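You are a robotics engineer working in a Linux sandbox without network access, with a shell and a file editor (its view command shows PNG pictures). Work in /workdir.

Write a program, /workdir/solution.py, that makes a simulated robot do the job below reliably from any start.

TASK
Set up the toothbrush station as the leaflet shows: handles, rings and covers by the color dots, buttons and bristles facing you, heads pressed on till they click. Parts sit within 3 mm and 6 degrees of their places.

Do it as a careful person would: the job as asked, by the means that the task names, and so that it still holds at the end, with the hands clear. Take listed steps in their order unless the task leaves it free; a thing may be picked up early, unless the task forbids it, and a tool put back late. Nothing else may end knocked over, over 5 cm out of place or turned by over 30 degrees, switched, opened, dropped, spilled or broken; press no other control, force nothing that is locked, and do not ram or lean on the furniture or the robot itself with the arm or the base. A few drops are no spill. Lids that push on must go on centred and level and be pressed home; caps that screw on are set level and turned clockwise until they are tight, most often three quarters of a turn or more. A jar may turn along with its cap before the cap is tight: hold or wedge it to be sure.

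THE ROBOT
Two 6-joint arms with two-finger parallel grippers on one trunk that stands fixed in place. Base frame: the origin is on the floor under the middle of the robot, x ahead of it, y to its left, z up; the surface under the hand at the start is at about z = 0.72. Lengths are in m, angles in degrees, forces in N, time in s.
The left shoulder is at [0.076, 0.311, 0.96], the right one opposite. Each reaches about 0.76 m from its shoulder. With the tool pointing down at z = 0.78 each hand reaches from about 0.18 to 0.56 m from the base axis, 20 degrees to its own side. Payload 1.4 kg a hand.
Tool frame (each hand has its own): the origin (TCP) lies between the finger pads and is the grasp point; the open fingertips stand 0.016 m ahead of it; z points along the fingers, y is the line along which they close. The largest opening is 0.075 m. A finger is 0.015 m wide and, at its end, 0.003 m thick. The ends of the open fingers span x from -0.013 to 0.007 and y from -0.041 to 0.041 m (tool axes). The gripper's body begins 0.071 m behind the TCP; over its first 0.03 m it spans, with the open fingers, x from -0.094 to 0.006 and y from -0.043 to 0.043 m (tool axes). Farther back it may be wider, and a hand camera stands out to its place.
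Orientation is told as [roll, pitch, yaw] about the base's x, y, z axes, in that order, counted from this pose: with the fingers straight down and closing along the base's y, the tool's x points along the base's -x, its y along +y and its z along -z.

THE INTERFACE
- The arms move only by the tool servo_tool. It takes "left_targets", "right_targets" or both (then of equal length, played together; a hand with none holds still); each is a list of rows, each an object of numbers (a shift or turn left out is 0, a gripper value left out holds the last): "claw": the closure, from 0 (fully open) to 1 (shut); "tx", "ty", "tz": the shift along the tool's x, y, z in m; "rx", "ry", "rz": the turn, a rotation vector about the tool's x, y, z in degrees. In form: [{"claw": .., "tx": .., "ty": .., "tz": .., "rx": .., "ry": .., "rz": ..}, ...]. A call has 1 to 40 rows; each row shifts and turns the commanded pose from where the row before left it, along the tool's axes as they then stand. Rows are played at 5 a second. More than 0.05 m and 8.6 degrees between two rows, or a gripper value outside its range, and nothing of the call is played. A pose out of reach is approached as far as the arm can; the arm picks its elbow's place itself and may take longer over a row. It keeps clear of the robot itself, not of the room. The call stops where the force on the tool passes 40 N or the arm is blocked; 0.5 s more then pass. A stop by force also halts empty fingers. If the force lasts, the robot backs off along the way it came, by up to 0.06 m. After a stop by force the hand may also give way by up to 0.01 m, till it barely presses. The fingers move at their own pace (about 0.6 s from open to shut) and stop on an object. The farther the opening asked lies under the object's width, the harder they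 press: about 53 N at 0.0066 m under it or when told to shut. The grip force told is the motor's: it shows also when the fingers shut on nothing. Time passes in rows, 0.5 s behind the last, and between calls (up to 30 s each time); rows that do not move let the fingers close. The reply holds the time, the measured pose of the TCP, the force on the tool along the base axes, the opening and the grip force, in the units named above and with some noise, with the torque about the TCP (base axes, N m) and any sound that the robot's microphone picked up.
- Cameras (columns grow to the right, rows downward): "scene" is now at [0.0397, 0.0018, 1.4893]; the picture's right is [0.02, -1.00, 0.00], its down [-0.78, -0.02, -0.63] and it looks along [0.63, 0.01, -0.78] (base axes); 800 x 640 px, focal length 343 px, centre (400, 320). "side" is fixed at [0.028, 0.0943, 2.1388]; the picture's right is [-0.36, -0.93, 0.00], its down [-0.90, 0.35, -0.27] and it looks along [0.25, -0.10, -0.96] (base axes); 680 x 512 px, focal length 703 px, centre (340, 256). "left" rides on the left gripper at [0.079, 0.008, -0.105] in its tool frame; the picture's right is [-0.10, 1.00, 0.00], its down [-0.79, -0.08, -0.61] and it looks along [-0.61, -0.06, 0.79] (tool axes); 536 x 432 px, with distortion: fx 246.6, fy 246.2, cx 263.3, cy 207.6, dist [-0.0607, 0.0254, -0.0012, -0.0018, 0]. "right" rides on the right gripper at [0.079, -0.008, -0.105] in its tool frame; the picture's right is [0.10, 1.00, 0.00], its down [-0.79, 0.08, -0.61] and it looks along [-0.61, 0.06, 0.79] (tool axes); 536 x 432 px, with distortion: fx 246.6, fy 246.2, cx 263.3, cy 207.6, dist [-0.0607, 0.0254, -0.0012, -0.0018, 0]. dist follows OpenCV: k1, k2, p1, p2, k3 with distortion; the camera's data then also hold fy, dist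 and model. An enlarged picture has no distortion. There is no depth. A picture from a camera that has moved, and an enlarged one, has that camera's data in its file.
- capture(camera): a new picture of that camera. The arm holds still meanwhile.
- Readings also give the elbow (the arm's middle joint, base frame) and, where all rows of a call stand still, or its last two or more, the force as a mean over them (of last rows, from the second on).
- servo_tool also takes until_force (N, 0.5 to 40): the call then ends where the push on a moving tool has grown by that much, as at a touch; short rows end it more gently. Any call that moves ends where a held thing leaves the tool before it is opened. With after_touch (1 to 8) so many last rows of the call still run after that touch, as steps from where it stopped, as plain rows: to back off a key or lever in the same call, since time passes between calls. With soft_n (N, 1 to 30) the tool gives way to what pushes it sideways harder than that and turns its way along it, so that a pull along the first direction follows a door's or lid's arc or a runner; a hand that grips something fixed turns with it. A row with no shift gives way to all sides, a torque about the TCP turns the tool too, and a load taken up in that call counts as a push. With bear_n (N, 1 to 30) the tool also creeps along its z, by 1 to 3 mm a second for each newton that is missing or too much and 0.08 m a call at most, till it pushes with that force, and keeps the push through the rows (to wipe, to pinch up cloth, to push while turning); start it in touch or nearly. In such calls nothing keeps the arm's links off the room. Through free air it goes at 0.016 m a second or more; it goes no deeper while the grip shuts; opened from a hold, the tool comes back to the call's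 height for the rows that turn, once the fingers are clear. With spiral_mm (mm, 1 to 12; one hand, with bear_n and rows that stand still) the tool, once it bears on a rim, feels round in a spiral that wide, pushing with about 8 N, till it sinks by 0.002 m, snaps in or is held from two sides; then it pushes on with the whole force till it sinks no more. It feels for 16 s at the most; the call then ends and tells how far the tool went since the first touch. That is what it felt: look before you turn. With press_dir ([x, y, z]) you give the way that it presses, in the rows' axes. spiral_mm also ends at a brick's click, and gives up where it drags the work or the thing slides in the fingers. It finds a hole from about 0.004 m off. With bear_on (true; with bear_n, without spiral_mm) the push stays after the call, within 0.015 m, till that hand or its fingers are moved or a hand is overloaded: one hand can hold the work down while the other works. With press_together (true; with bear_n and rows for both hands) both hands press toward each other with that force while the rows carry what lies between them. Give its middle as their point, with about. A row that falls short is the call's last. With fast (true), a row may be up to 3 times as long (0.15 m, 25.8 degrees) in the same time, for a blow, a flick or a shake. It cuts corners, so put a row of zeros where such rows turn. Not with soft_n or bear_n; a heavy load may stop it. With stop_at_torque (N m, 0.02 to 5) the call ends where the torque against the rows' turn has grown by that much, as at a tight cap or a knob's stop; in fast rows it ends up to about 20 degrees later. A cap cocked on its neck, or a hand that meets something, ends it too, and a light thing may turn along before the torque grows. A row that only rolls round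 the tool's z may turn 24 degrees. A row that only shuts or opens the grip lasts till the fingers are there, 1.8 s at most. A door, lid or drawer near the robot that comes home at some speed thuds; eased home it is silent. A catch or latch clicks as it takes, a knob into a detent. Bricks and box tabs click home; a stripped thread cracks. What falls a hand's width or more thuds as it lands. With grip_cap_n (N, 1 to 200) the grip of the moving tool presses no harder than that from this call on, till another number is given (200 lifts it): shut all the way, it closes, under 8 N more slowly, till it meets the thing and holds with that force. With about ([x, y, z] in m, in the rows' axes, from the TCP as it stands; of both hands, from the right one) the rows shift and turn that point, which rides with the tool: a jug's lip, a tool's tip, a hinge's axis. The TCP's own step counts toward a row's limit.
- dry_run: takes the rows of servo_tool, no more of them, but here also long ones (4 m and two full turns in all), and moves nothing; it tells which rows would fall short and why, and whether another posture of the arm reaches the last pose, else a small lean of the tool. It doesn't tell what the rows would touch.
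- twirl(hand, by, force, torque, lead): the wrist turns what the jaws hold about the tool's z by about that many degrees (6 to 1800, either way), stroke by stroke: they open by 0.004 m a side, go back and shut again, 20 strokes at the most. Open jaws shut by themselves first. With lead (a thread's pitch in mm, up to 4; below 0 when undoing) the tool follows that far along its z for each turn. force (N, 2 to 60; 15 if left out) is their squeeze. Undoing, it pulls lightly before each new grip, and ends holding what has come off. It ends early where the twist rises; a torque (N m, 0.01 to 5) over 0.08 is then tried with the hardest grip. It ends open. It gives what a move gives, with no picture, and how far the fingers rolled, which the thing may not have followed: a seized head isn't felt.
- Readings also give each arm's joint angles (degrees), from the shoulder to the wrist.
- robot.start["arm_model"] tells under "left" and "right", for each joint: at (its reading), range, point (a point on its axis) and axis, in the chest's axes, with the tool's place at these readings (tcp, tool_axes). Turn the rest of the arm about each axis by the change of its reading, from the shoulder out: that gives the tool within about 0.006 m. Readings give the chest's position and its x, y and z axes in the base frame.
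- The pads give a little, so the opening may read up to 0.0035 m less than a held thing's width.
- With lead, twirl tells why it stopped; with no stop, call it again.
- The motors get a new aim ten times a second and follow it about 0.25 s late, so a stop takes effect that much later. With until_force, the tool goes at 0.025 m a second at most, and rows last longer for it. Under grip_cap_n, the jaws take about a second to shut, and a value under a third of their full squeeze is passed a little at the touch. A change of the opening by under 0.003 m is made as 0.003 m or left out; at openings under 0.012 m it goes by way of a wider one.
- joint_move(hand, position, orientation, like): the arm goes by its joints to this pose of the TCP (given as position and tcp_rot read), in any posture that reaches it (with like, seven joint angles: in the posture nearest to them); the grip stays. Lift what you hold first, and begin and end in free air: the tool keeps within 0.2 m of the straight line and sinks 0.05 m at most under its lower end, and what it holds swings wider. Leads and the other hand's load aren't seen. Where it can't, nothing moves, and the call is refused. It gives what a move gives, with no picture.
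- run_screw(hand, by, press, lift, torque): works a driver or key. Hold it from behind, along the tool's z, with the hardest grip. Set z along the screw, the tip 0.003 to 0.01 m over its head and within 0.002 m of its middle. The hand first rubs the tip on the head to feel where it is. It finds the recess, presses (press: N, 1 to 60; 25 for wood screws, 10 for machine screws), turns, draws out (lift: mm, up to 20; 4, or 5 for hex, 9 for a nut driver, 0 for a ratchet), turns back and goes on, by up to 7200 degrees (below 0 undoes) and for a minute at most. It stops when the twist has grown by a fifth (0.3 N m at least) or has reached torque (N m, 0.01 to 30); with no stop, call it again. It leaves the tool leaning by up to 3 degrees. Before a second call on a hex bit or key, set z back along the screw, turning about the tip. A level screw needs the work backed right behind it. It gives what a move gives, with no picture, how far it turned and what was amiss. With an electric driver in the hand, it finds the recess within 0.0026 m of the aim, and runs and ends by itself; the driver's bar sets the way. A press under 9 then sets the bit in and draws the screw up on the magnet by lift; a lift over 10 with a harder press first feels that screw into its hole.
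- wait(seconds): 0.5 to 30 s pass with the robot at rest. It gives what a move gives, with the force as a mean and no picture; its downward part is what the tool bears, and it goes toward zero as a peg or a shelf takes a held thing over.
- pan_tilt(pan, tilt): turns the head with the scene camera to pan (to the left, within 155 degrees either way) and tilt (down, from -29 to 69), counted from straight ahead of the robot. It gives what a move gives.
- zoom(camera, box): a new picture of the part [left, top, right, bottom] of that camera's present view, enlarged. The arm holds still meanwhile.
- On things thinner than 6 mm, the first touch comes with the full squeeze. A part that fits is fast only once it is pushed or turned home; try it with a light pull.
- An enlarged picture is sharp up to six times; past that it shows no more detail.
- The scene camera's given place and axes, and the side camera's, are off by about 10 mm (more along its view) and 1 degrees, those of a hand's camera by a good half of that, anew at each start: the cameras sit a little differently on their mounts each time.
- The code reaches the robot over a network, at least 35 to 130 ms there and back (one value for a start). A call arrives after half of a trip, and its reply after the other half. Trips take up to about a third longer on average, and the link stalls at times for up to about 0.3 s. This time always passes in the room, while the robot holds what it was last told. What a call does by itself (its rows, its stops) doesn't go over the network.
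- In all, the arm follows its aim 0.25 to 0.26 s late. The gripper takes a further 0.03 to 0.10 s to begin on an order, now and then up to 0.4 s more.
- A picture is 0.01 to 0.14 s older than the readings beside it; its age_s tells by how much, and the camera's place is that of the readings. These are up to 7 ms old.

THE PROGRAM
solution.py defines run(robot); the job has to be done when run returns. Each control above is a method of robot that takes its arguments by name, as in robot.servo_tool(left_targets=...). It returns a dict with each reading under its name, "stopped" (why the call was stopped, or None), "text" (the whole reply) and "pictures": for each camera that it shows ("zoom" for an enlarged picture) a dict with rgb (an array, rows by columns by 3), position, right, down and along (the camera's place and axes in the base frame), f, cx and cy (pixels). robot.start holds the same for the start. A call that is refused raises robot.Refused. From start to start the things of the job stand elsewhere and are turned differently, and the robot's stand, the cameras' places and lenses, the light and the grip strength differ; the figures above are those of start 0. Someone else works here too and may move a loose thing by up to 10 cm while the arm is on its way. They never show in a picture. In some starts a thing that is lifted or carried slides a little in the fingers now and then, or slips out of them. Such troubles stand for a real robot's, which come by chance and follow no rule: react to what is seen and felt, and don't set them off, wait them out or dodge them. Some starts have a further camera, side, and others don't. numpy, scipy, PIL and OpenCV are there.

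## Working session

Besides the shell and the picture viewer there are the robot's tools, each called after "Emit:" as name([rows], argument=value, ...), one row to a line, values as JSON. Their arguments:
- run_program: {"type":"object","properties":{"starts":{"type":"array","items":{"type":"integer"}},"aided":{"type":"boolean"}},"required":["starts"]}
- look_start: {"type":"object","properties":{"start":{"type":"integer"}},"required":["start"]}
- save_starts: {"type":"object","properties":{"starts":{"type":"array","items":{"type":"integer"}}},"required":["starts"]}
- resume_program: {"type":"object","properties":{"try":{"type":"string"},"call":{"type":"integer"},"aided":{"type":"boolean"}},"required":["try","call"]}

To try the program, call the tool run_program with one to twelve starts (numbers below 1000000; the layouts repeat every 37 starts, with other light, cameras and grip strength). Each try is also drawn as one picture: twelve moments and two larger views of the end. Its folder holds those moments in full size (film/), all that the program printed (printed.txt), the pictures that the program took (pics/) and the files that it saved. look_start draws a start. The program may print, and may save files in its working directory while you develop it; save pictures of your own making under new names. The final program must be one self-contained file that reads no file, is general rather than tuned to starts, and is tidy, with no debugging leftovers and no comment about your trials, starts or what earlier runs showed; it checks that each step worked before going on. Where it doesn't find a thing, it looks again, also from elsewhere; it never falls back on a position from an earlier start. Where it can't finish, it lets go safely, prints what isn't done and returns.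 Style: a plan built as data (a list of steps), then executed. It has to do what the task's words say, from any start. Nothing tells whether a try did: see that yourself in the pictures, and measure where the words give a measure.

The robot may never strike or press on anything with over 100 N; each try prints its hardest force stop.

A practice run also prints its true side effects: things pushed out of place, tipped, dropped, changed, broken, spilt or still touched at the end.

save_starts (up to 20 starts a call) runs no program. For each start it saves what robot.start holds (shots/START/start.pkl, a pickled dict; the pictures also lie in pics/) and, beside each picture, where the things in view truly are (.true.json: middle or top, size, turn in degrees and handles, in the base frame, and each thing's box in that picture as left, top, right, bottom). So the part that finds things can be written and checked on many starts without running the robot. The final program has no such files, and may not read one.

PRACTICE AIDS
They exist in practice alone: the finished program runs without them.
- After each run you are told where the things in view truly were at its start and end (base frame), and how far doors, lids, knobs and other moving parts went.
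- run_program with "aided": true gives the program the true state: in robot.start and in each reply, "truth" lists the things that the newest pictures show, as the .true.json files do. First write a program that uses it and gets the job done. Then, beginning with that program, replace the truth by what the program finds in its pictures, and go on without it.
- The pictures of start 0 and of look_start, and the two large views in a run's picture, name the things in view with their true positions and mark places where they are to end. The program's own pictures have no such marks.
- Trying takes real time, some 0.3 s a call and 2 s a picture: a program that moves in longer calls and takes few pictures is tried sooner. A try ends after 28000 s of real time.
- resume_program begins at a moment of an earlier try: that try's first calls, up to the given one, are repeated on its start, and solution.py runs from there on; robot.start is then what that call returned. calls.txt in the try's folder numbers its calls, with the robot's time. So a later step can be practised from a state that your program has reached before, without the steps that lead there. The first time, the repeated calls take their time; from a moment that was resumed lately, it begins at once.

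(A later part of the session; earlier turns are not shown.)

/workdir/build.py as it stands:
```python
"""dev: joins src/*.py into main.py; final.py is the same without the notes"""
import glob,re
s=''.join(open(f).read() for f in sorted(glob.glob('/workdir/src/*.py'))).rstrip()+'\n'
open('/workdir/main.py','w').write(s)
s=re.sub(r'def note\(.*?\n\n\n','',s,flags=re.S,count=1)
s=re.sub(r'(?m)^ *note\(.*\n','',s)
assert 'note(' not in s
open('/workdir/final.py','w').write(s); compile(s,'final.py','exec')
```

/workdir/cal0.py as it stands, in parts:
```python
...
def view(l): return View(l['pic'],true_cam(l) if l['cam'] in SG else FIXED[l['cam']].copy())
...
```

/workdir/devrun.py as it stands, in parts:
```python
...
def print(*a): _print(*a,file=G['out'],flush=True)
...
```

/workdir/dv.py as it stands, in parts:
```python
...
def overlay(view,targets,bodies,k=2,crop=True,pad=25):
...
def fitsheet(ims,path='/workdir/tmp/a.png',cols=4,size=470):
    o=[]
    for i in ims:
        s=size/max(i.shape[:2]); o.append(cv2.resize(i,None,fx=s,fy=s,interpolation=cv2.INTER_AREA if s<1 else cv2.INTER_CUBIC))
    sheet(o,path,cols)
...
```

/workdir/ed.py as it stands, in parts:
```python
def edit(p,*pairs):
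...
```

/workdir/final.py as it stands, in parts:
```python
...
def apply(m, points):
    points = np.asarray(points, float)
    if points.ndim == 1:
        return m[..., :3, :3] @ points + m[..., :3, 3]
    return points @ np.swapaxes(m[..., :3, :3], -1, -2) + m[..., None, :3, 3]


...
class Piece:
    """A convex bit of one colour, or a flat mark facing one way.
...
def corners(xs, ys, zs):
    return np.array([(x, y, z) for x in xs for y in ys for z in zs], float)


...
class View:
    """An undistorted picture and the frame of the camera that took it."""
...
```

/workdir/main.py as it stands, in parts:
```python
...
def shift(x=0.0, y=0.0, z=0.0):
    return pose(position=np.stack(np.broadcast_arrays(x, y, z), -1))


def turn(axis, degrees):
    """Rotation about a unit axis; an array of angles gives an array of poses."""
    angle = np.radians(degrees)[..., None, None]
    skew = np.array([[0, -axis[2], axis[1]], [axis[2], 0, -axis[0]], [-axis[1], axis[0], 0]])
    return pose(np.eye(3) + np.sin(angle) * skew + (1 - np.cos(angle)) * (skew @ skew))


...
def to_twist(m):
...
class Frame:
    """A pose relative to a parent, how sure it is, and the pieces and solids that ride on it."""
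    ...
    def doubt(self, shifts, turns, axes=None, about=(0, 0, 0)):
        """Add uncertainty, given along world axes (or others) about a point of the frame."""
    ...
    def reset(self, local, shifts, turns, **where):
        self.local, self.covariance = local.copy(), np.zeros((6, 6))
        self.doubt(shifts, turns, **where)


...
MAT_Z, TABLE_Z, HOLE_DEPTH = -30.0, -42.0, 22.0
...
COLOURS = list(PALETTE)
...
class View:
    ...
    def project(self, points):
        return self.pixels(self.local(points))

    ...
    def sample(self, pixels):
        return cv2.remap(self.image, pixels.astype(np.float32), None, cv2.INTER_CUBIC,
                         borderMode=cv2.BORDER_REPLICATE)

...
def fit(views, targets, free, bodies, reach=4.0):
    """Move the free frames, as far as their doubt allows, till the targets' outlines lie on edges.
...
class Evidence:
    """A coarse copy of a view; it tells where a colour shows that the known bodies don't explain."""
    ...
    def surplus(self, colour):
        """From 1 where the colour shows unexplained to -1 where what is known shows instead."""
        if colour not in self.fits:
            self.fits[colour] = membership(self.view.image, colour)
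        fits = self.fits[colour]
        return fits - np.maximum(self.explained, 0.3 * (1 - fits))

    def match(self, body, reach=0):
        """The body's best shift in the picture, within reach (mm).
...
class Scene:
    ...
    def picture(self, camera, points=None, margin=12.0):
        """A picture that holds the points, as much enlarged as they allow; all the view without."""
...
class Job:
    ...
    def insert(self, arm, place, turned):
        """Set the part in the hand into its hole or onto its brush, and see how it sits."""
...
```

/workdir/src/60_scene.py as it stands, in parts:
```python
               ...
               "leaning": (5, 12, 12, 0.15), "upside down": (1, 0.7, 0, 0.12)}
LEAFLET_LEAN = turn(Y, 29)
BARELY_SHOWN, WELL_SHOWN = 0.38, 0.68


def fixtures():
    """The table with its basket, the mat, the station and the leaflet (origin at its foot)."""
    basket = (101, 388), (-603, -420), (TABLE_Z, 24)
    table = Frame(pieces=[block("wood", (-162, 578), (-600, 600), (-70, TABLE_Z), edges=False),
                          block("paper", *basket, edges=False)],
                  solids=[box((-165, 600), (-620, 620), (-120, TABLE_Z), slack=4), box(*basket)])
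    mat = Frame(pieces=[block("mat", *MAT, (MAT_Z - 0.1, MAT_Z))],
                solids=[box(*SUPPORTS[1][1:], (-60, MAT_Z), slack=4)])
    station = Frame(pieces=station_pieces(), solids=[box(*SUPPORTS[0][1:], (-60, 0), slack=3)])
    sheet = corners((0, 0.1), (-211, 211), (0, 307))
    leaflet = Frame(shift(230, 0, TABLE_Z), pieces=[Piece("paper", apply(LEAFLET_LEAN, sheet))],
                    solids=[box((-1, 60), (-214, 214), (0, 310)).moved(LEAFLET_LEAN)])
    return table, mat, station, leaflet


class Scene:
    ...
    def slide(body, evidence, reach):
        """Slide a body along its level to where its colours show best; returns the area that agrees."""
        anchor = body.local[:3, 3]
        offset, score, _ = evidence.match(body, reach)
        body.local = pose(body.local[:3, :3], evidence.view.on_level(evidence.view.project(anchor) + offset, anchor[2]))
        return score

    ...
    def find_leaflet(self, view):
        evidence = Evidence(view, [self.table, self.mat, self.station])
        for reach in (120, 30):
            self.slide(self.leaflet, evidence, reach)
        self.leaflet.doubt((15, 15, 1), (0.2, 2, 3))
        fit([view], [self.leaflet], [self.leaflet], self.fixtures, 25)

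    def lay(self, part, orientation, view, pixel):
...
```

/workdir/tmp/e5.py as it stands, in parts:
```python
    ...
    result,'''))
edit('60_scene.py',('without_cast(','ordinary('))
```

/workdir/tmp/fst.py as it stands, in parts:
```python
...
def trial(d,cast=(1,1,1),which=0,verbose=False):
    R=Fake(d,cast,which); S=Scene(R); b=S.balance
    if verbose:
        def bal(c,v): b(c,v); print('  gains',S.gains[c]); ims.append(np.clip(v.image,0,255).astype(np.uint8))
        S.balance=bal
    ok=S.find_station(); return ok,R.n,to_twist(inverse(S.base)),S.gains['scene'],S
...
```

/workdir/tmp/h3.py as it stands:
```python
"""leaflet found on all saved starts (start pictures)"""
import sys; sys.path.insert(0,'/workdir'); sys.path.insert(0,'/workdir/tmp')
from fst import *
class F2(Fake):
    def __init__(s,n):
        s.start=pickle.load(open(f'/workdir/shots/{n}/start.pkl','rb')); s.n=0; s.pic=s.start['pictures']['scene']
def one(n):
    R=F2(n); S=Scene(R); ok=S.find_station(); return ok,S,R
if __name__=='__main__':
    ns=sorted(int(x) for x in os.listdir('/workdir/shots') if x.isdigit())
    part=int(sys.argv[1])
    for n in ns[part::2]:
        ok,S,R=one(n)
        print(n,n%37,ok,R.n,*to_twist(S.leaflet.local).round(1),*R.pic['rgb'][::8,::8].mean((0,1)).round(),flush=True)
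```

```bash
cd /workdir && cat > tmp/e6.py <<'EOF'
import sys; sys.path.insert(0,'/workdir')
from ed import edit
edit('60_scene.py',
('''LEAFLET_LEAN = turn(Y, 29)
''','''LEAFLET_FOOT, LEAFLET_LEAN = shift(225, 0, TABLE_Z), turn(Y, 29)
'''),
('''    leaflet = Frame(shift(230, 0, TABLE_Z), pieces''','''    leaflet = Frame(LEAFLET_FOOT, pieces'''),
('''        evidence = Evidence(view, [self.table, self.mat, self.station])
        for reach in (120, 30):
            self.slide(self.leaflet, evidence, reach)
        self.leaflet.doubt((15, 15, 1), (0.2, 2, 3))
        fit([view], [self.leaflet], [self.leaflet], self.fixtures, 25)
''','''        """The leaflet stands just behind the mat, more or less to one side."""
        evidence = Evidence(view, [self.table, self.mat, self.station])
        guesses = [Frame(shift(0, y) @ LEAFLET_FOOT, pieces=self.leaflet.pieces) for y in range(-240, 241, 12)]
        self.leaflet.reset(max(guesses, key=lambda guess: evidence.match(guess)[1]).local, (8, 15, 1), (0.2, 2, 3))
        fit([view], [self.leaflet], [self.leaflet], self.fixtures, 20)
'''))
EOF
python tmp/e6.py; python build.py; time (python -W ignore tmp/h3.py 0 > tmp/o1.txt & python -W ignore tmp/h3.py 1 > tmp/o2.txt; wait); cat tmp/o1.txt tmp/o2.txt | sort -k2,2n -k1,1n | awk '{if ($2!=p) printf "\n%s: ", $2; p=$2; printf "%s%s,%s,%s  ", ($3=="True"?"":"FAIL"),int($5),int($6),$10}'
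```

```text
227,0,-0.1  227,0,0.3  228,0,0.1  230,0,-0.2  228,-63,0.1  230,-141,0.9  
1: 209,-233,-0.4  231,-140,-0.2  232,-1,-0.0  233,44,0.0  227,-65,-0.1  232,0,-0.1  
2: 220,-11,-0.0  215,-152,0.1  217,133,0.0  216,88,0.1  215,-11,0.1  216,-11,-0.0  
3: 219,-23,-0.1  214,15,0.3  213,-164,0.2  219,9,-0.0  214,-23,0.1  215,-23,0.0  
4: 227,73,1.5  222,73,1.5  221,73,1.4  222,74,1.4  227,73,1.4  221,73,1.3  
5: 226,63,0.0  226,0,0.1  228,0,0.2  228,0,0.2  229,0,-0.0  230,-47,0.8  
6: 233,0,-0.2  227,0,0.1  228,0,0.1  235,0,-0.0  228,0,-0.0  228,0,0.0  
7: 227,-31,0.3  232,0,-0.7  229,0,0.0  227,0,-0.1  227,-1,0.0  227,-47,0.1  
8: 234,0,-0.5  229,0,0.0  226,0,0.1  227,0,0.2  228,0,-0.1  227,0,-0.1  
9: 227,0,-0.1  227,0,0.2  229,41,-1.6  230,70,-1.4  227,85,-0.2  226,0,-0.1  
10: 226,-44,0.0  226,-48,-0.2  231,153,0.5  227,70,-0.1  226,0,0.1  
11: 227,0,0.1  226,25,-0.1  233,112,0.1  232,-1,-0.0  231,-1,0.5  
12: 226,0,-0.2  227,0,0.0  228,0,0.1  229,0,0.2  
13: 229,0,-0.3  227,0,0.1  227,0,0.0  227,0,0.1  
14: 228,0,0.1  227,0,0.2  233,0,-0.0  227,0,0.2  
15: 233,-64,0.1  226,71,-0.3  228,38,0.0  227,0,-0.1  232,-1,0.0  
16: 219,238,0.4  226,4,0.7  225,17,0.6  226,-47,0.6  222,-124,0.8  
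17: 227,0,-0.0  227,0,0.1  226,98,0.1  227,0,0.0  227,-31,-0.1  
18: 228,51,-0.0  229,-1,0.5  227,-141,-0.0  227,0,0.1  234,77,-0.3  
19: 219,20,-0.6  218,70,-0.7  220,19,0.2  217,20,-0.4  219,20,-0.5  
20: 227,0,-0.2  227,0,-0.2  227,0,-0.1  228,0,-0.1  228,0,0.2  
21: 223,0,-0.4  225,-35,-0.8  233,138,-0.9  224,-35,-0.9  223,-35,-0.7  
22: 219,7,0.9  220,7,0.8  220,7,0.8  221,7,0.7  221,7,0.9  
23: 226,-7,1.1  221,-8,1.4  220,-7,1.0  220,-6,1.0  218,-7,1.2  
24: 227,0,-0.1  226,0,0.0  234,0,-0.0  227,0,-0.1  228,0,-0.4  
25: 219,-31,-1.0  226,-32,-1.0  221,-32,-1.0  220,12,-1.2  220,-31,-1.3  
26: 223,-116,-0.9  223,-158,-0.4  225,-118,-0.1  228,-117,-0.8  228,-116,-1.1  
27: 221,-1,-0.5  220,-1,-0.3  221,72,-0.6  221,-1,-0.5  221,0,-0.6  
28: 220,-1,-1.4  220,-2,-1.1  220,-2,-1.4  219,-2,-1.2  221,-3,-1.2  
29: 231,0,0.3  232,-1,0.0  227,0,0.1  231,-2,0.8  226,-47,-0.0  
30: 229,0,0.1  229,-1,0.9  227,0,-0.0  228,0,-0.0  227,0,0.1  
31: 227,34,0.1  228,0,0.2  232,-1,0.1  227,98,0.1  228,-140,0.5  
32: 223,61,-1.0  225,62,-1.7  223,60,-0.8  223,61,-0.9  223,61,-0.8  
33: 228,0,-0.0  235,0,-0.1  227,0,0.1  228,0,-0.1  234,0,-0.2  
34: 227,-141,-0.1  228,30,-0.0  227,0,-0.1  227,0,0.1  227,80,-0.0  
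35: 227,0,0.2  227,-1,0.1  232,60,0.2  233,-1,-0.0  227,0,0.1  227,0,-0.1  
36: 227,0,0.1  228,0,0.1  228,0,0.2  227,0,-0.0  227,0,0.1  
real	1m31.082s
user	2m57.009s
sys	0m0.782s
```

```bash
cd /workdir && cat > tmp/h4.py <<'EOF'
import sys; sys.path.insert(0,'/workdir'); sys.path.insert(0,'/workdir/tmp')
from h3 import *
ims=[]
for n in map(int,sys.argv[1:]):
    ok,S,R=one(n); v=S.picture('scene')
    E=Evidence(v,[S.table,S.mat,S.station]); sur=E.surplus(COLOURS.index('paper'))
    ims+=[overlay(v,[S.leaflet],S.fixtures,crop=False),np.repeat(((sur+1)*127).clip(0,255).astype(np.uint8)[...,None],3,2)]
fitsheet(ims,cols=4,size=400)
EOF
python -W ignore tmp/h4.py 333 1 269 201 329 0
```

```text
(no output)
```

View /workdir/tmp/a.png

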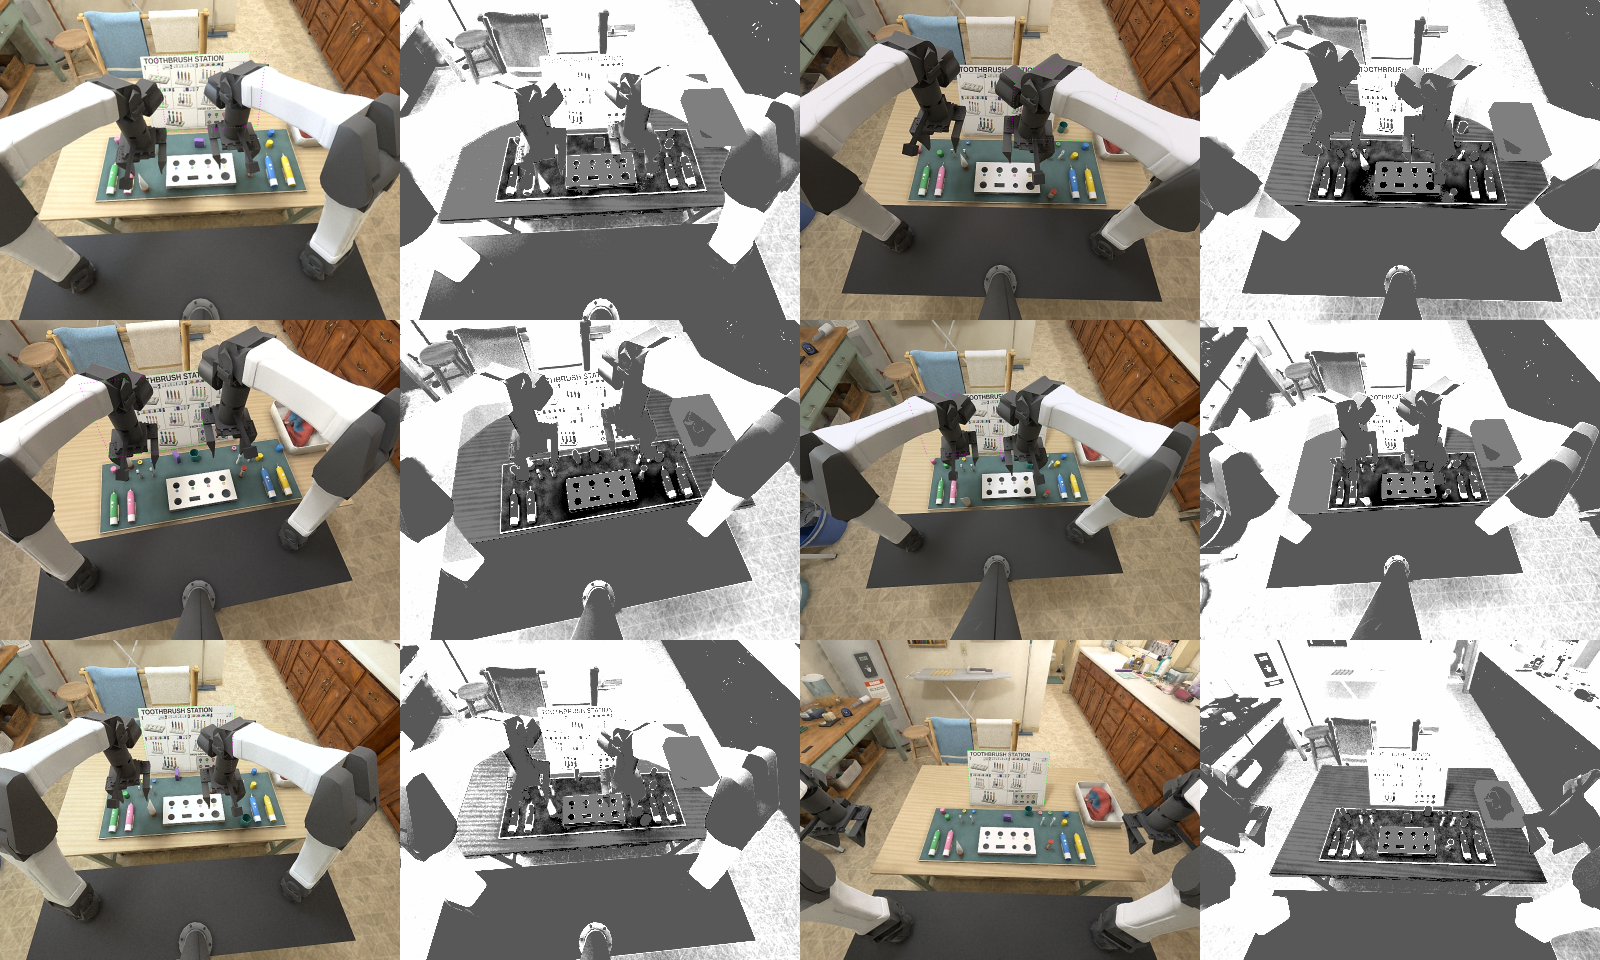

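```bash
cd /workdir && cat > tmp/h5.py <<'EOF'
import sys; sys.path.insert(0,'/workdir'); sys.path.insert(0,'/workdir/tmp')
from fst import *
done=set()
for d in sorted(glob.glob('/workdir/runs/*')):
    n=d.split('start')[-1]
    if n in done or not [j for j in glob.glob(d+'/pics/*scene.json') if '000_' not in j]: continue
    done.add(n); out=[]
    for cast in ((1,1,1),(.7,.68,.62)):
        ok,k,base,g,S=trial(d,cast); out.append((ok,to_twist(S.leaflet.local)[[0,1,4,5]].round(1).tolist()))
    print(d[-14:],int(n)%37,out,flush=True)
EOF
python -W ignore tmp/h5.py; ls runs/048_start344 runs/048_start344/pics | head -30
```

```text
ns/029_start26 26 [(True, [224.2, -117.7, 0.5, -0.1]), (True, [224.5, -117.7, 0.4, -0.1])]
ns/029_start27 27 [(True, [228.7, -1.1, -0.8, -0.7]), (True, [228.5, -1.2, -0.8, -0.7])]
ns/029_start28 28 [(True, [219.7, -2.8, 0.4, -0.8]), (True, [217.4, -160.5, -0.6, -0.8])]
ns/029_start29 29 [(True, [227.2, 0.0, 0.8, -0.1]), (True, [227.2, -0.1, 0.7, -0.1])]
ns/029_start30 30 [(True, [229.6, -0.9, 0.6, 0.6]), (True, [229.2, -1.0, 0.7, 0.6])]
ns/029_start31 31 [(True, [226.9, 0.2, 0.9, -0.1]), (True, [226.9, 0.2, 0.9, -0.1])]
s/030_start102 28 [(True, [219.4, -3.3, 0.4, -1.0]), (True, [219.4, -3.3, 0.5, -1.0])]
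s/030_start139 28 [(True, [219.2, -2.6, 1.1, -1.2]), (True, [218.6, -2.6, 1.4, -1.3])]
ns/030_start14 14 [(True, [228.1, -0.4, 0.6, 0.1]), (True, [227.9, -0.4, 0.7, 0.1])]
ns/030_start51 14 [(True, [226.0, 0.3, 0.8, -0.0]), (True, [226.0, 0.3, 0.8, -0.0])]
ns/030_start65 28 [(True, [219.5, -2.3, 0.9, -1.3]), (True, [220.3, -2.1, 1.1, -1.2])]
ns/032_start88 14 [(True, [232.3, -0.6, -0.6, 0.3]), (True, [232.5, -0.6, -0.8, 0.1])]
ns/032_start92 18 [(True, [227.6, -0.4, 0.8, 0.2]), (True, [234.2, -0.1, -0.4, -0.1])]
ns/033_start74 0 [(True, [227.4, -0.3, 0.7, 0.2]), (True, [235.1, 0.1, 0.3, -0.1])]
ns/033_start76 2 [(True, [218.7, -13.2, -0.5, 0.5]), (True, [218.6, -13.3, -0.6, 0.5])]
ns/033_start78 4 [(True, [228.6, 73.7, -0.4, 1.6]), (True, [228.7, 73.7, -0.4, 1.5])]
ns/033_start80 6 [(True, [235.1, 0.3, -0.3, -0.2]), (True, [235.1, 0.3, -0.4, -0.3])]
ns/033_start83 9 [(True, [228.3, -0.5, 0.8, 0.0]), (True, [228.5, -0.6, 0.7, 0.1])]
ns/033_start86 12 [(True, [228.1, 0.8, 0.5, -0.1]), (True, [228.4, 0.4, 0.3, -0.3])]
s/035_start115 4 [(True, [227.8, 73.7, -0.5, 1.4]), (True, [207.8, 237.9, 0.3, 0.2])]
s/035_start123 12 [(True, [226.7, 0.7, 0.8, -0.4]), (True, [226.8, 0.7, 0.8, -0.3])]
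ns/035_start94 20 [(True, [228.0, 0.1, 0.3, -0.2]), (True, [227.6, 0.1, 0.5, -0.1])]
ns/035_start98 24 [(True, [227.9, -0.0, 0.5, 0.1]), (True, [227.6, -0.2, 0.5, -0.1])]
ns/036_start20 20 [(True, [227.5, 0.2, 1.2, 0.0]), (True, [227.4, 0.2, 1.2, 0.0])]
ns/036_start25 25 [(True, [225.0, -31.1, 1.2, -1.0]), (True, [219.1, -31.3, 1.1, -1.1])]
uns/036_start7 7 [(True, [226.7, -0.2, 0.6, 0.1]), (True, [227.1, -0.3, 0.7, 0.2])]
ns/037_start32 32 [(True, [222.9, 61.1, 0.6, -0.6]), (True, [223.0, 61.0, 0.6, -0.7])]
ns/037_start33 33 [(True, [226.7, 0.3, 1.2, -0.2]), (True, [226.7, 0.3, 1.2, -0.2])]
ns/037_start34 34 [(True, [227.7, 0.2, 1.0, -0.1]), (True, [227.7, 0.2, 0.9, -0.0])]
ns/037_start35 35 [(True, [228.1, -0.5, 0.9, 0.2]), (False, [225.0, 0.0, 0.0, 0.0])]
ns/037_start36 36 [(True, [227.2, 0.3, 0.5, -0.1]), (True, [227.0, 0.3, 0.5, -0.2])]
s/048_start225 3 [(True, [218.8, -24.7, -1.2, 0.7]), (True, [218.8, -24.6, -1.2, 0.7])]
s/048_start267 8 [(True, [226.7, 0.1, 0.5, 0.2]), (True, [227.2, -0.5, 0.5, -0.0])]
s/048_start322 26 [(True, [222.2, -116.2, 0.7, -0.8]), (True, [222.2, -116.5, 0.7, -0.8])]
s/048_start344 11 [(True, [232.3, -2.0, -1.9, 0.5]), (True, [231.7, -1.4, -1.8, 0.7])]
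s/048_start345 12 [(True, [228.7, 0.4, 0.5, 0.0]), (True, [228.7, 0.4, 0.5, 0.0])]
runs/048_start344:
calls.pkl
calls.txt
data.pkl
film
film.png
log.txt
looks.pkl
pics
printed.txt
raw
solution.py
start.pkl
states

runs/048_start344/pics:
000_left.json
000_left.png
000_right.json
000_right.png
000_scene.json
000_scene.png
000_side.json
000_side.png
001_left.json
001_left.png
002_right.json
002_right.png
013_scene.json
013_scene.png
```

```bash
cd /workdir && cat > tmp/e7.py <<'EOF'
import sys; sys.path.insert(0,'/workdir')
from ed import edit
edit('60_scene.py',
('''def fixtures():
''','''def leaflet_pieces(height=307):
    return [Piece("paper", apply(LEAFLET_LEAN, corners((0, 0.1), (-211, 211), (0, height))))]


def fixtures():
'''),
('''    sheet = corners((0, 0.1), (-211, 211), (0, 307))
    leaflet = Frame(LEAFLET_FOOT, pieces=[Piece("paper", apply(LEAFLET_LEAN, sheet))],
''','''    leaflet = Frame(LEAFLET_FOOT, pieces=leaflet_pieces(),
'''),
('''        """The leaflet stands just behind the mat, more or less to one side."""
''','''        """The leaflet stands just behind the mat, more or less to one side; its lower half shows against the table."""
'''),
('''pieces=self.leaflet.pieces) for y in''','''pieces=leaflet_pieces(150)) for y in'''))
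EOF
python tmp/e7.py; python build.py; awk 'length>120' final.py; python -W ignore tmp/h5.py | cut -c1-110
```

```text
ns/029_start26 26 [(True, [224.2, -117.7, 0.5, -0.1]), (True, [224.5, -117.7, 0.4, -0.1])]
ns/029_start27 27 [(True, [228.7, -1.1, -0.8, -0.7]), (True, [228.5, -1.2, -0.8, -0.7])]
ns/029_start28 28 [(True, [222.9, 239.8, 0.6, -1.0]), (True, [222.3, 240.2, -0.1, -0.9])]
ns/029_start29 29 [(True, [227.2, 0.0, 0.8, -0.1]), (True, [227.2, -0.1, 0.7, -0.1])]
ns/029_start30 30 [(True, [229.6, -0.9, 0.6, 0.6]), (True, [229.2, -1.0, 0.7, 0.6])]
ns/029_start31 31 [(True, [226.9, 0.2, 0.9, -0.1]), (True, [226.9, 0.2, 0.9, -0.1])]
s/030_start102 28 [(True, [219.4, -3.3, 0.4, -1.0]), (True, [219.4, -3.3, 0.5, -1.0])]
s/030_start139 28 [(True, [219.2, -2.6, 1.1, -1.2]), (True, [218.6, -2.6, 1.4, -1.3])]
ns/030_start14 14 [(True, [228.1, -0.4, 0.6, 0.1]), (True, [227.9, -0.4, 0.7, 0.1])]
ns/030_start51 14 [(True, [226.0, 0.3, 0.8, -0.0]), (True, [226.0, 0.3, 0.8, -0.0])]
ns/030_start65 28 [(True, [219.5, -2.3, 0.9, -1.3]), (True, [220.3, -2.1, 1.1, -1.2])]
ns/032_start88 14 [(True, [232.3, -0.6, -0.6, 0.3]), (True, [232.5, -0.6, -0.8, 0.1])]
ns/032_start92 18 [(True, [227.6, -0.4, 0.8, 0.2]), (True, [234.2, -0.1, -0.4, -0.1])]
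ns/033_start74 0 [(True, [227.4, -0.3, 0.7, 0.2]), (True, [235.1, 0.1, 0.3, -0.1])]
ns/033_start76 2 [(True, [218.7, -13.2, -0.5, 0.5]), (True, [218.6, -13.3, -0.6, 0.5])]
ns/033_start78 4 [(True, [228.6, 73.7, -0.4, 1.6]), (True, [228.7, 73.7, -0.4, 1.5])]
ns/033_start80 6 [(True, [235.1, 0.3, -0.3, -0.2]), (True, [235.1, 0.3, -0.4, -0.3])]
ns/033_start83 9 [(True, [228.3, -0.5, 0.8, 0.0]), (True, [228.5, -0.6, 0.7, 0.1])]
ns/033_start86 12 [(True, [228.1, 0.8, 0.5, -0.1]), (True, [228.4, 0.4, 0.3, -0.3])]
s/035_start115 4 [(True, [227.7, 73.9, -0.5, 1.4]), (True, [207.8, 237.9, 0.3, 0.2])]
s/035_start123 12 [(True, [226.7, 0.7, 0.8, -0.4]), (True, [226.8, 0.7, 0.8, -0.3])]
ns/035_start94 20 [(True, [228.0, 0.1, 0.3, -0.2]), (True, [227.6, 0.1, 0.5, -0.1])]
ns/035_start98 24 [(True, [227.9, -0.0, 0.5, 0.1]), (True, [227.6, -0.2, 0.5, -0.1])]
ns/036_start20 20 [(True, [227.5, 0.2, 1.2, 0.0]), (True, [227.4, 0.2, 1.2, 0.0])]
ns/036_start25 25 [(True, [225.0, -31.1, 1.2, -1.0]), (True, [219.1, -31.3, 1.1, -1.1])]
uns/036_start7 7 [(True, [226.7, -0.2, 0.6, 0.1]), (True, [207.9, 245.7, -0.3, -1.0])]
ns/037_start32 32 [(True, [222.9, 61.1, 0.6, -0.6]), (True, [223.0, 61.0, 0.6, -0.7])]
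ns/037_start33 33 [(True, [226.7, 0.3, 1.2, -0.2]), (True, [226.7, 0.3, 1.2, -0.2])]
ns/037_start34 34 [(True, [227.7, 0.2, 1.0, -0.1]), (True, [227.7, 0.2, 0.9, -0.0])]
ns/037_start35 35 [(True, [228.1, -0.5, 0.9, 0.2]), (False, [225.0, 0.0, 0.0, 0.0])]
ns/037_start36 36 [(True, [227.2, 0.3, 0.5, -0.1]), (True, [227.0, 0.3, 0.5, -0.2])]
s/048_start225 3 [(True, [218.8, -24.7, -1.2, 0.7]), (True, [218.8, -24.6, -1.2, 0.7])]
s/048_start267 8 [(True, [226.7, 0.1, 0.5, 0.2]), (True, [227.2, -0.5, 0.5, -0.0])]
s/048_start322 26 [(True, [222.2, -116.2, 0.7, -0.8]), (True, [214.0, 230.6, -0.8, -2.0])]
s/048_start344 11 [(True, [232.3, -2.0, -1.9, 0.5]), (True, [231.7, -1.4, -1.8, 0.7])]
s/048_start345 12 [(True, [228.7, 0.4, 0.5, 0.0]), (True, [228.7, 0.4, 0.5, 0.0])]
```

```bash
cd /workdir && cat > tmp/h6.py <<'EOF'
import sys; sys.path.insert(0,'/workdir'); sys.path.insert(0,'/workdir/tmp')
from fst import *
ims=[]
for d,cast in (('029_start28',(1,1,1)),('035_start115',(.7,.68,.62)),('048_start322',(.7,.68,.62)),('036_start7',(.7,.68,.62))):
    ok,k,base,g,S=trial('/workdir/runs/'+d,cast); v=S.picture('scene')
    E=Evidence(v,[S.table,S.mat,S.station]); sur=E.surplus(COLOURS.index('paper'))
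    ims+=[overlay(v,[S.leaflet],S.fixtures,crop=False),np.repeat(((sur+1)*127).clip(0,255).astype(np.uint8)[...,None],3,2)]
    hsv=lambda P:cv2.cvtColor(np.median(v.sample(v.project(P)[None]),1)[None].astype(np.float32),cv2.COLOR_RGB2HSV).round(2)
    print(d,g,'paper',hsv(apply(LEAFLET_FOOT@LEAFLET_LEAN,corners((0,),range(-80,80,10),range(10,140,10)))),'wood L',hsv(corners(range(250,400,20),range(330,500,20),(TABLE_Z,))),'wood R',hsv(corners(range(250,400,20),range(-410,-370,10),(TABLE_Z,))))
fitsheet(ims,cols=4,size=400)
EOF
python -W ignore tmp/h6.py
```

```text
029_start28 [0.93 1.   1.07] paper [[[ 76.99   0.04 244.65]]] wood L [[[ 62.8    0.04 255.  ]]] wood R [[[ 48.48   0.23 253.62]]]
035_start115 [0.94 0.98 1.09] paper [[[ 52.86   0.08 157.24]]] wood L [[[ 64.1    0.14 184.29]]] wood R [[[ 39.88   0.27 178.63]]]
048_start322 [0.85 0.99 1.16] paper [[[ 58.59   0.05 209.11]]] wood L [[[ 49.28   0.24 215.37]]] wood R [[[ 37.94   0.33 166.21]]]
036_start7 [0.9  0.97 1.13] paper [[[ 73.55   0.05 187.21]]] wood L [[[ 58.5    0.18 186.94]]] wood R [[[ 41.44   0.26 185.93]]]
```

View /workdir/tmp/a.png

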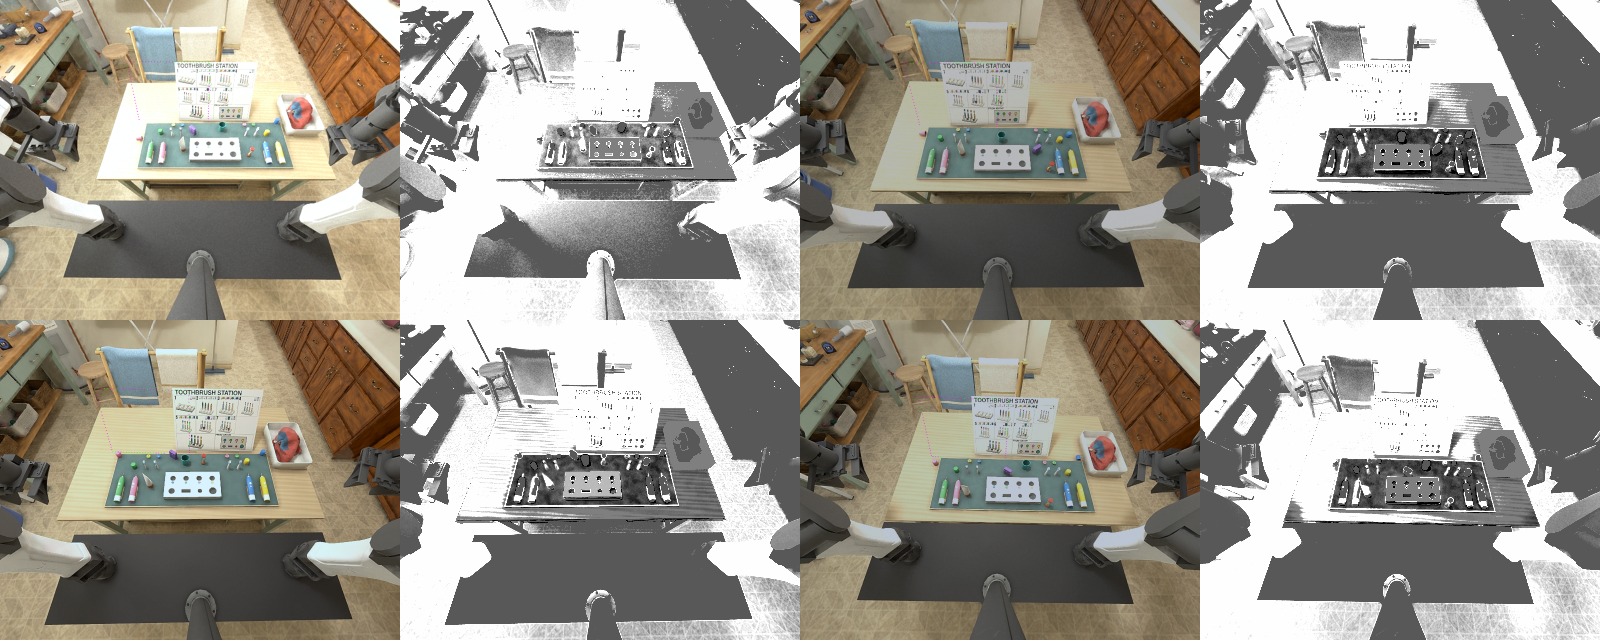

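```bash
cd /workdir && grep -n "class View" -A32 src/*.py | head -50; grep -n "slide(" src/*.py
```

```text
src/40_fitting.py:3:class View:
src/40_fitting.py-4-    """An undistorted picture and the frame of the camera that took it."""
src/40_fitting.py-5-
src/40_fitting.py-6-    def __init__(self, image, focal, centre, frame):
src/40_fitting.py-7-        self.image, self.focal, self.centre, self.frame = image, focal, np.asarray(centre), frame
src/40_fitting.py-8-        self.size = np.array(image.shape[1::-1])
src/40_fitting.py-9-
src/40_fitting.py-10-    def local(self, points):
src/40_fitting.py-11-        return apply(inverse(self.frame.world()), points)
src/40_fitting.py-12-
src/40_fitting.py-13-    def pixels(self, local):
src/40_fitting.py-14-        return self.focal * local[..., :2] / np.maximum(local[..., 2:], 1e-3) + self.centre
src/40_fitting.py-15-
src/40_fitting.py-16-    def project(self, points):
src/40_fitting.py-17-        return self.pixels(self.local(points))
src/40_fitting.py-18-
src/40_fitting.py-19-    def rays(self, pixels):
src/40_fitting.py-20-        flat = (np.asarray(pixels, float) - self.centre) / self.focal
src/40_fitting.py-21-        return unit(np.concatenate([flat, np.ones_like(flat[..., :1])], -1)) @ self.frame.world()[:3, :3].T
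src/40_fitting.py-22-
src/40_fitting.py-23-    def on_level(self, pixels, z):
src/40_fitting.py-24-        eye, rays = self.frame.world()[:3, 3], self.rays(pixels)
src/40_fitting.py-25-        return eye + rays * (z - eye[2]) / rays[..., 2:]
src/40_fitting.py-26-
src/40_fitting.py-27-    def contains(self, pixels, border=0):
src/40_fitting.py-28-        return ((pixels >= border) & (pixels <= self.size - 1 - border)).all(-1)
src/40_fitting.py-29-
src/40_fitting.py-30-    def sample(self, pixels):
src/40_fitting.py-31-        return cv2.remap(self.image, pixels.astype(np.float32), None, cv2.INTER_CUBIC,
src/40_fitting.py-32-                         borderMode=cv2.BORDER_REPLICATE)
src/40_fitting.py-33-
src/40_fitting.py-34-    def shade(self, local):
src/40_fitting.py-35-        """How deep points lie in the shadow between the fingers, if this is a hand's view."""
src/60_scene.py:111:    def slide(body, evidence, reach):
src/60_scene.py:131:                self.slide(guess, evidence, 300)
src/60_scene.py:132:                guesses.append((self.slide(guess, evidence, 40), guess.local))
```

```bash
cd /workdir && cat > tmp/e8.py <<'EOF'
import sys; sys.path.insert(0,'/workdir')
from ed import edit
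edit('60_scene.py',
('''def leaflet_pieces(height=307):
    return [Piece("paper", apply(LEAFLET_LEAN, corners((0, 0.1), (-211, 211), (0, height))))]


''',''),
('''    leaflet = Frame(LEAFLET_FOOT, pieces=leaflet_pieces(),
''','''    sheet = corners((0, 0.1), (-211, 211), (0, 307))
    leaflet = Frame(LEAFLET_FOOT, pieces=[Piece("paper", apply(LEAFLET_LEAN, sheet))],
'''),
('''        """The leaflet stands just behind the mat, more or less to one side; its lower half shows against the table."""
        evidence = Evidence(view, [self.table, self.mat, self.station])
        guesses = [Frame(shift(0, y) @ LEAFLET_FOOT, pieces=leaflet_pieces(150)) for y in range(-240, 241, 12)]
        self.leaflet.reset(max(guesses, key=lambda guess: evidence.match(guess)[1]).local, (8, 15, 1), (0.2, 2, 3))
''','''        """The leaflet stands just behind the mat, more or less to one side; its print tells it from the table."""
        ink = cv2.morphologyEx(view.image, cv2.MORPH_BLACKHAT, np.ones((9, 9))) / (view.image + 20)
        ink = View(np.minimum(ink, 0.15), view.focal, view.centre, view.frame)
        sheet = apply(LEAFLET_LEAN, corners((0,), range(-210, 211, 3), range(50, 200, 5)))[None]
        feet = [shift(0, y) @ LEAFLET_FOOT for y in range(-200, 201, 5)]
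        foot = max(feet, key=lambda foot: ink.sample(ink.project(apply(foot, sheet))).mean())
        self.leaflet.reset(foot, (8, 15, 1), (0.2, 2, 3))
'''))
EOF
python tmp/e8.py; python build.py; awk 'length>120' final.py; python -W ignore tmp/h5.py | cut -c1-110
```

```text
ns/029_start26 26 [(True, [220.8, -158.7, -0.9, -0.8]), (True, [205.9, -163.6, 0.1, -0.6])]
ns/029_start27 27 [(True, [229.2, 38.5, 1.0, -0.6]), (True, [229.0, 38.5, 1.1, -0.7])]
ns/029_start28 28 [(True, [219.0, -44.5, -0.6, -0.8]), (True, [218.2, -27.9, -0.3, -0.9])]
ns/029_start29 29 [(True, [226.7, 107.6, 0.4, -0.2]), (True, [226.7, 107.6, 0.4, -0.1])]
ns/029_start30 30 [(True, [231.2, 40.6, 0.1, 0.8]), (True, [229.1, 42.5, 1.4, -0.7])]
ns/029_start31 31 [(True, [225.2, -6.4, 1.3, -0.3]), (True, [224.9, -29.7, 0.7, -0.3])]
s/030_start102 28 [(True, [220.3, 104.7, 0.6, -1.1]), (True, [220.3, 104.7, 0.6, -1.1])]
s/030_start139 28 [(True, [222.4, 105.8, -1.0, -0.8]), (True, [220.3, 106.7, -0.2, -1.2])]
ns/030_start14 14 [(True, [227.3, -40.0, 0.8, -0.6]), (True, [227.0, -40.0, 0.8, -0.6])]
ns/030_start51 14 [(True, [225.2, -41.0, 1.1, -0.0]), (True, [227.2, -41.8, -0.9, -0.2])]
ns/030_start65 28 [(True, [220.0, -42.9, -0.1, -1.6]), (True, [221.4, -42.9, -0.2, -1.4])]
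ns/032_start88 14 [(True, [230.2, -39.3, -1.1, -0.7]), (True, [230.2, -39.4, -0.7, -0.8])]
ns/032_start92 18 [(True, [228.8, 40.8, -0.2, 0.3]), (True, [228.9, 40.8, -0.1, 0.3])]
ns/033_start74 0 [(True, [225.9, -6.0, 0.6, -0.0]), (True, [224.7, -6.0, 0.7, 0.0])]
ns/033_start76 2 [(True, [217.3, 28.0, 0.3, 0.8]), (True, [218.6, 28.1, -0.3, 0.7])]
ns/033_start78 4 [(True, [224.3, 184.2, -0.5, 0.4]), (True, [224.0, 184.0, -0.6, 0.4])]
ns/033_start80 6 [(True, [229.2, 41.0, -0.1, 0.2]), (True, [229.4, 41.3, -0.5, 0.1])]
ns/033_start83 9 [(True, [233.0, 42.4, -3.2, 0.1]), (True, [231.6, 42.4, -2.8, 0.1])]
ns/033_start86 12 [(True, [232.2, 108.9, -4.4, 0.1]), (True, [233.5, 108.3, -4.2, -0.2])]
s/035_start115 4 [(True, [228.4, 34.3, 1.0, 1.5]), (True, [228.2, 34.2, 1.1, 1.5])]
s/035_start123 12 [(True, [226.1, -41.3, 0.4, -0.3]), (True, [226.2, -41.3, 0.4, -0.3])]
ns/035_start94 20 [(True, [226.1, 107.5, 1.3, -0.4]), (True, [225.4, 97.3, 0.4, -0.2])]
ns/035_start98 24 [(True, [232.5, -27.9, -3.6, 0.1]), (True, [228.2, -0.3, 0.3, 0.0])]
ns/036_start20 20 [(True, [232.4, 41.6, -3.1, -0.0]), (True, [232.3, 41.6, -3.2, -0.0])]
ns/036_start25 25 [(True, [231.3, 75.8, -0.9, -0.9]), (True, [226.9, 8.0, 1.7, -1.0])]
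uns/036_start7 7 [(True, [227.8, -41.3, 1.3, 0.3]), (True, [227.9, -41.7, 0.6, 0.3])]
ns/037_start32 32 [(True, [222.7, 54.7, 0.3, -0.7]), (True, [222.8, 54.6, 0.2, -0.8])]
ns/037_start33 33 [(True, [226.6, 42.7, 0.6, -0.7]), (True, [227.0, 42.7, 0.4, -0.6])]
ns/037_start34 34 [(True, [228.1, -30.8, -1.1, 0.2]), (True, [228.1, -30.8, -1.1, 0.2])]
ns/037_start35 35 [(True, [233.4, -25.6, -4.1, 0.0]), (False, [225.0, 0.0, 0.0, 0.0])]
ns/037_start36 36 [(True, [227.4, -25.5, -0.5, -0.0]), (True, [229.0, -26.1, -1.2, -0.0])]
s/048_start225 3 [(True, [216.1, -34.1, -0.0, -0.0]), (True, [215.6, -35.2, -0.9, -0.0])]
s/048_start267 8 [(True, [226.4, -40.9, -0.1, 0.2]), (True, [226.8, -41.5, -0.1, -0.0])]
s/048_start322 26 [(True, [222.6, -157.5, -0.5, -0.7]), (True, [222.4, -157.9, -0.7, -0.8])]
s/048_start344 11 [(True, [228.9, 97.6, -1.3, -0.3]), (True, [228.7, -11.9, -1.7, -0.1])]
s/048_start345 12 [(True, [229.6, 41.9, -1.7, -0.0]), (True, [229.6, 42.0, -1.8, -0.0])]
```

```bash
cd /workdir && cat > tmp/h7.py <<'EOF'
import sys; sys.path.insert(0,'/workdir'); sys.path.insert(0,'/workdir/tmp')
from fst import *
rows=[]
for d,cast in (('029_start28',(1,1,1)),('035_start115',(1,1,1)),('048_start322',(1,1,1)),('036_start7',(1,1,1)),('048_start344',(1,1,1)),('037_start35',(1,1,1))):
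    ok,k,base,g,S=trial('/workdir/runs/'+d,cast); v=S.picture('scene')
    ink=cv2.morphologyEx(v.image,cv2.MORPH_BLACKHAT,np.ones((9,9)))/(v.image+20)
    I=View(ink,v.focal,v.centre,v.frame)
    ys,zs=np.arange(420,-421,-1.5),np.arange(300,-20,-1.5)
    P=apply(LEAFLET_FOOT@LEAFLET_LEAN,np.stack([0*ys+0*zs[:,None],ys+0*zs[:,None],zs[:,None]+0*ys],-1))
    px=v.project(P); rows+=[np.clip(v.sample(px),0,255).astype(np.uint8),np.repeat(np.clip(I.sample(px).min(-1)*1500,0,255).astype(np.uint8)[...,None],3,2)]
im=np.vstack([np.hstack(rows[i:i+2]) for i in range(0,len(rows),2)]); cv2.imwrite('tmp/a.png',im[...,::-1])
EOF
python -W ignore tmp/h7.py
```

```text
(no output)
```

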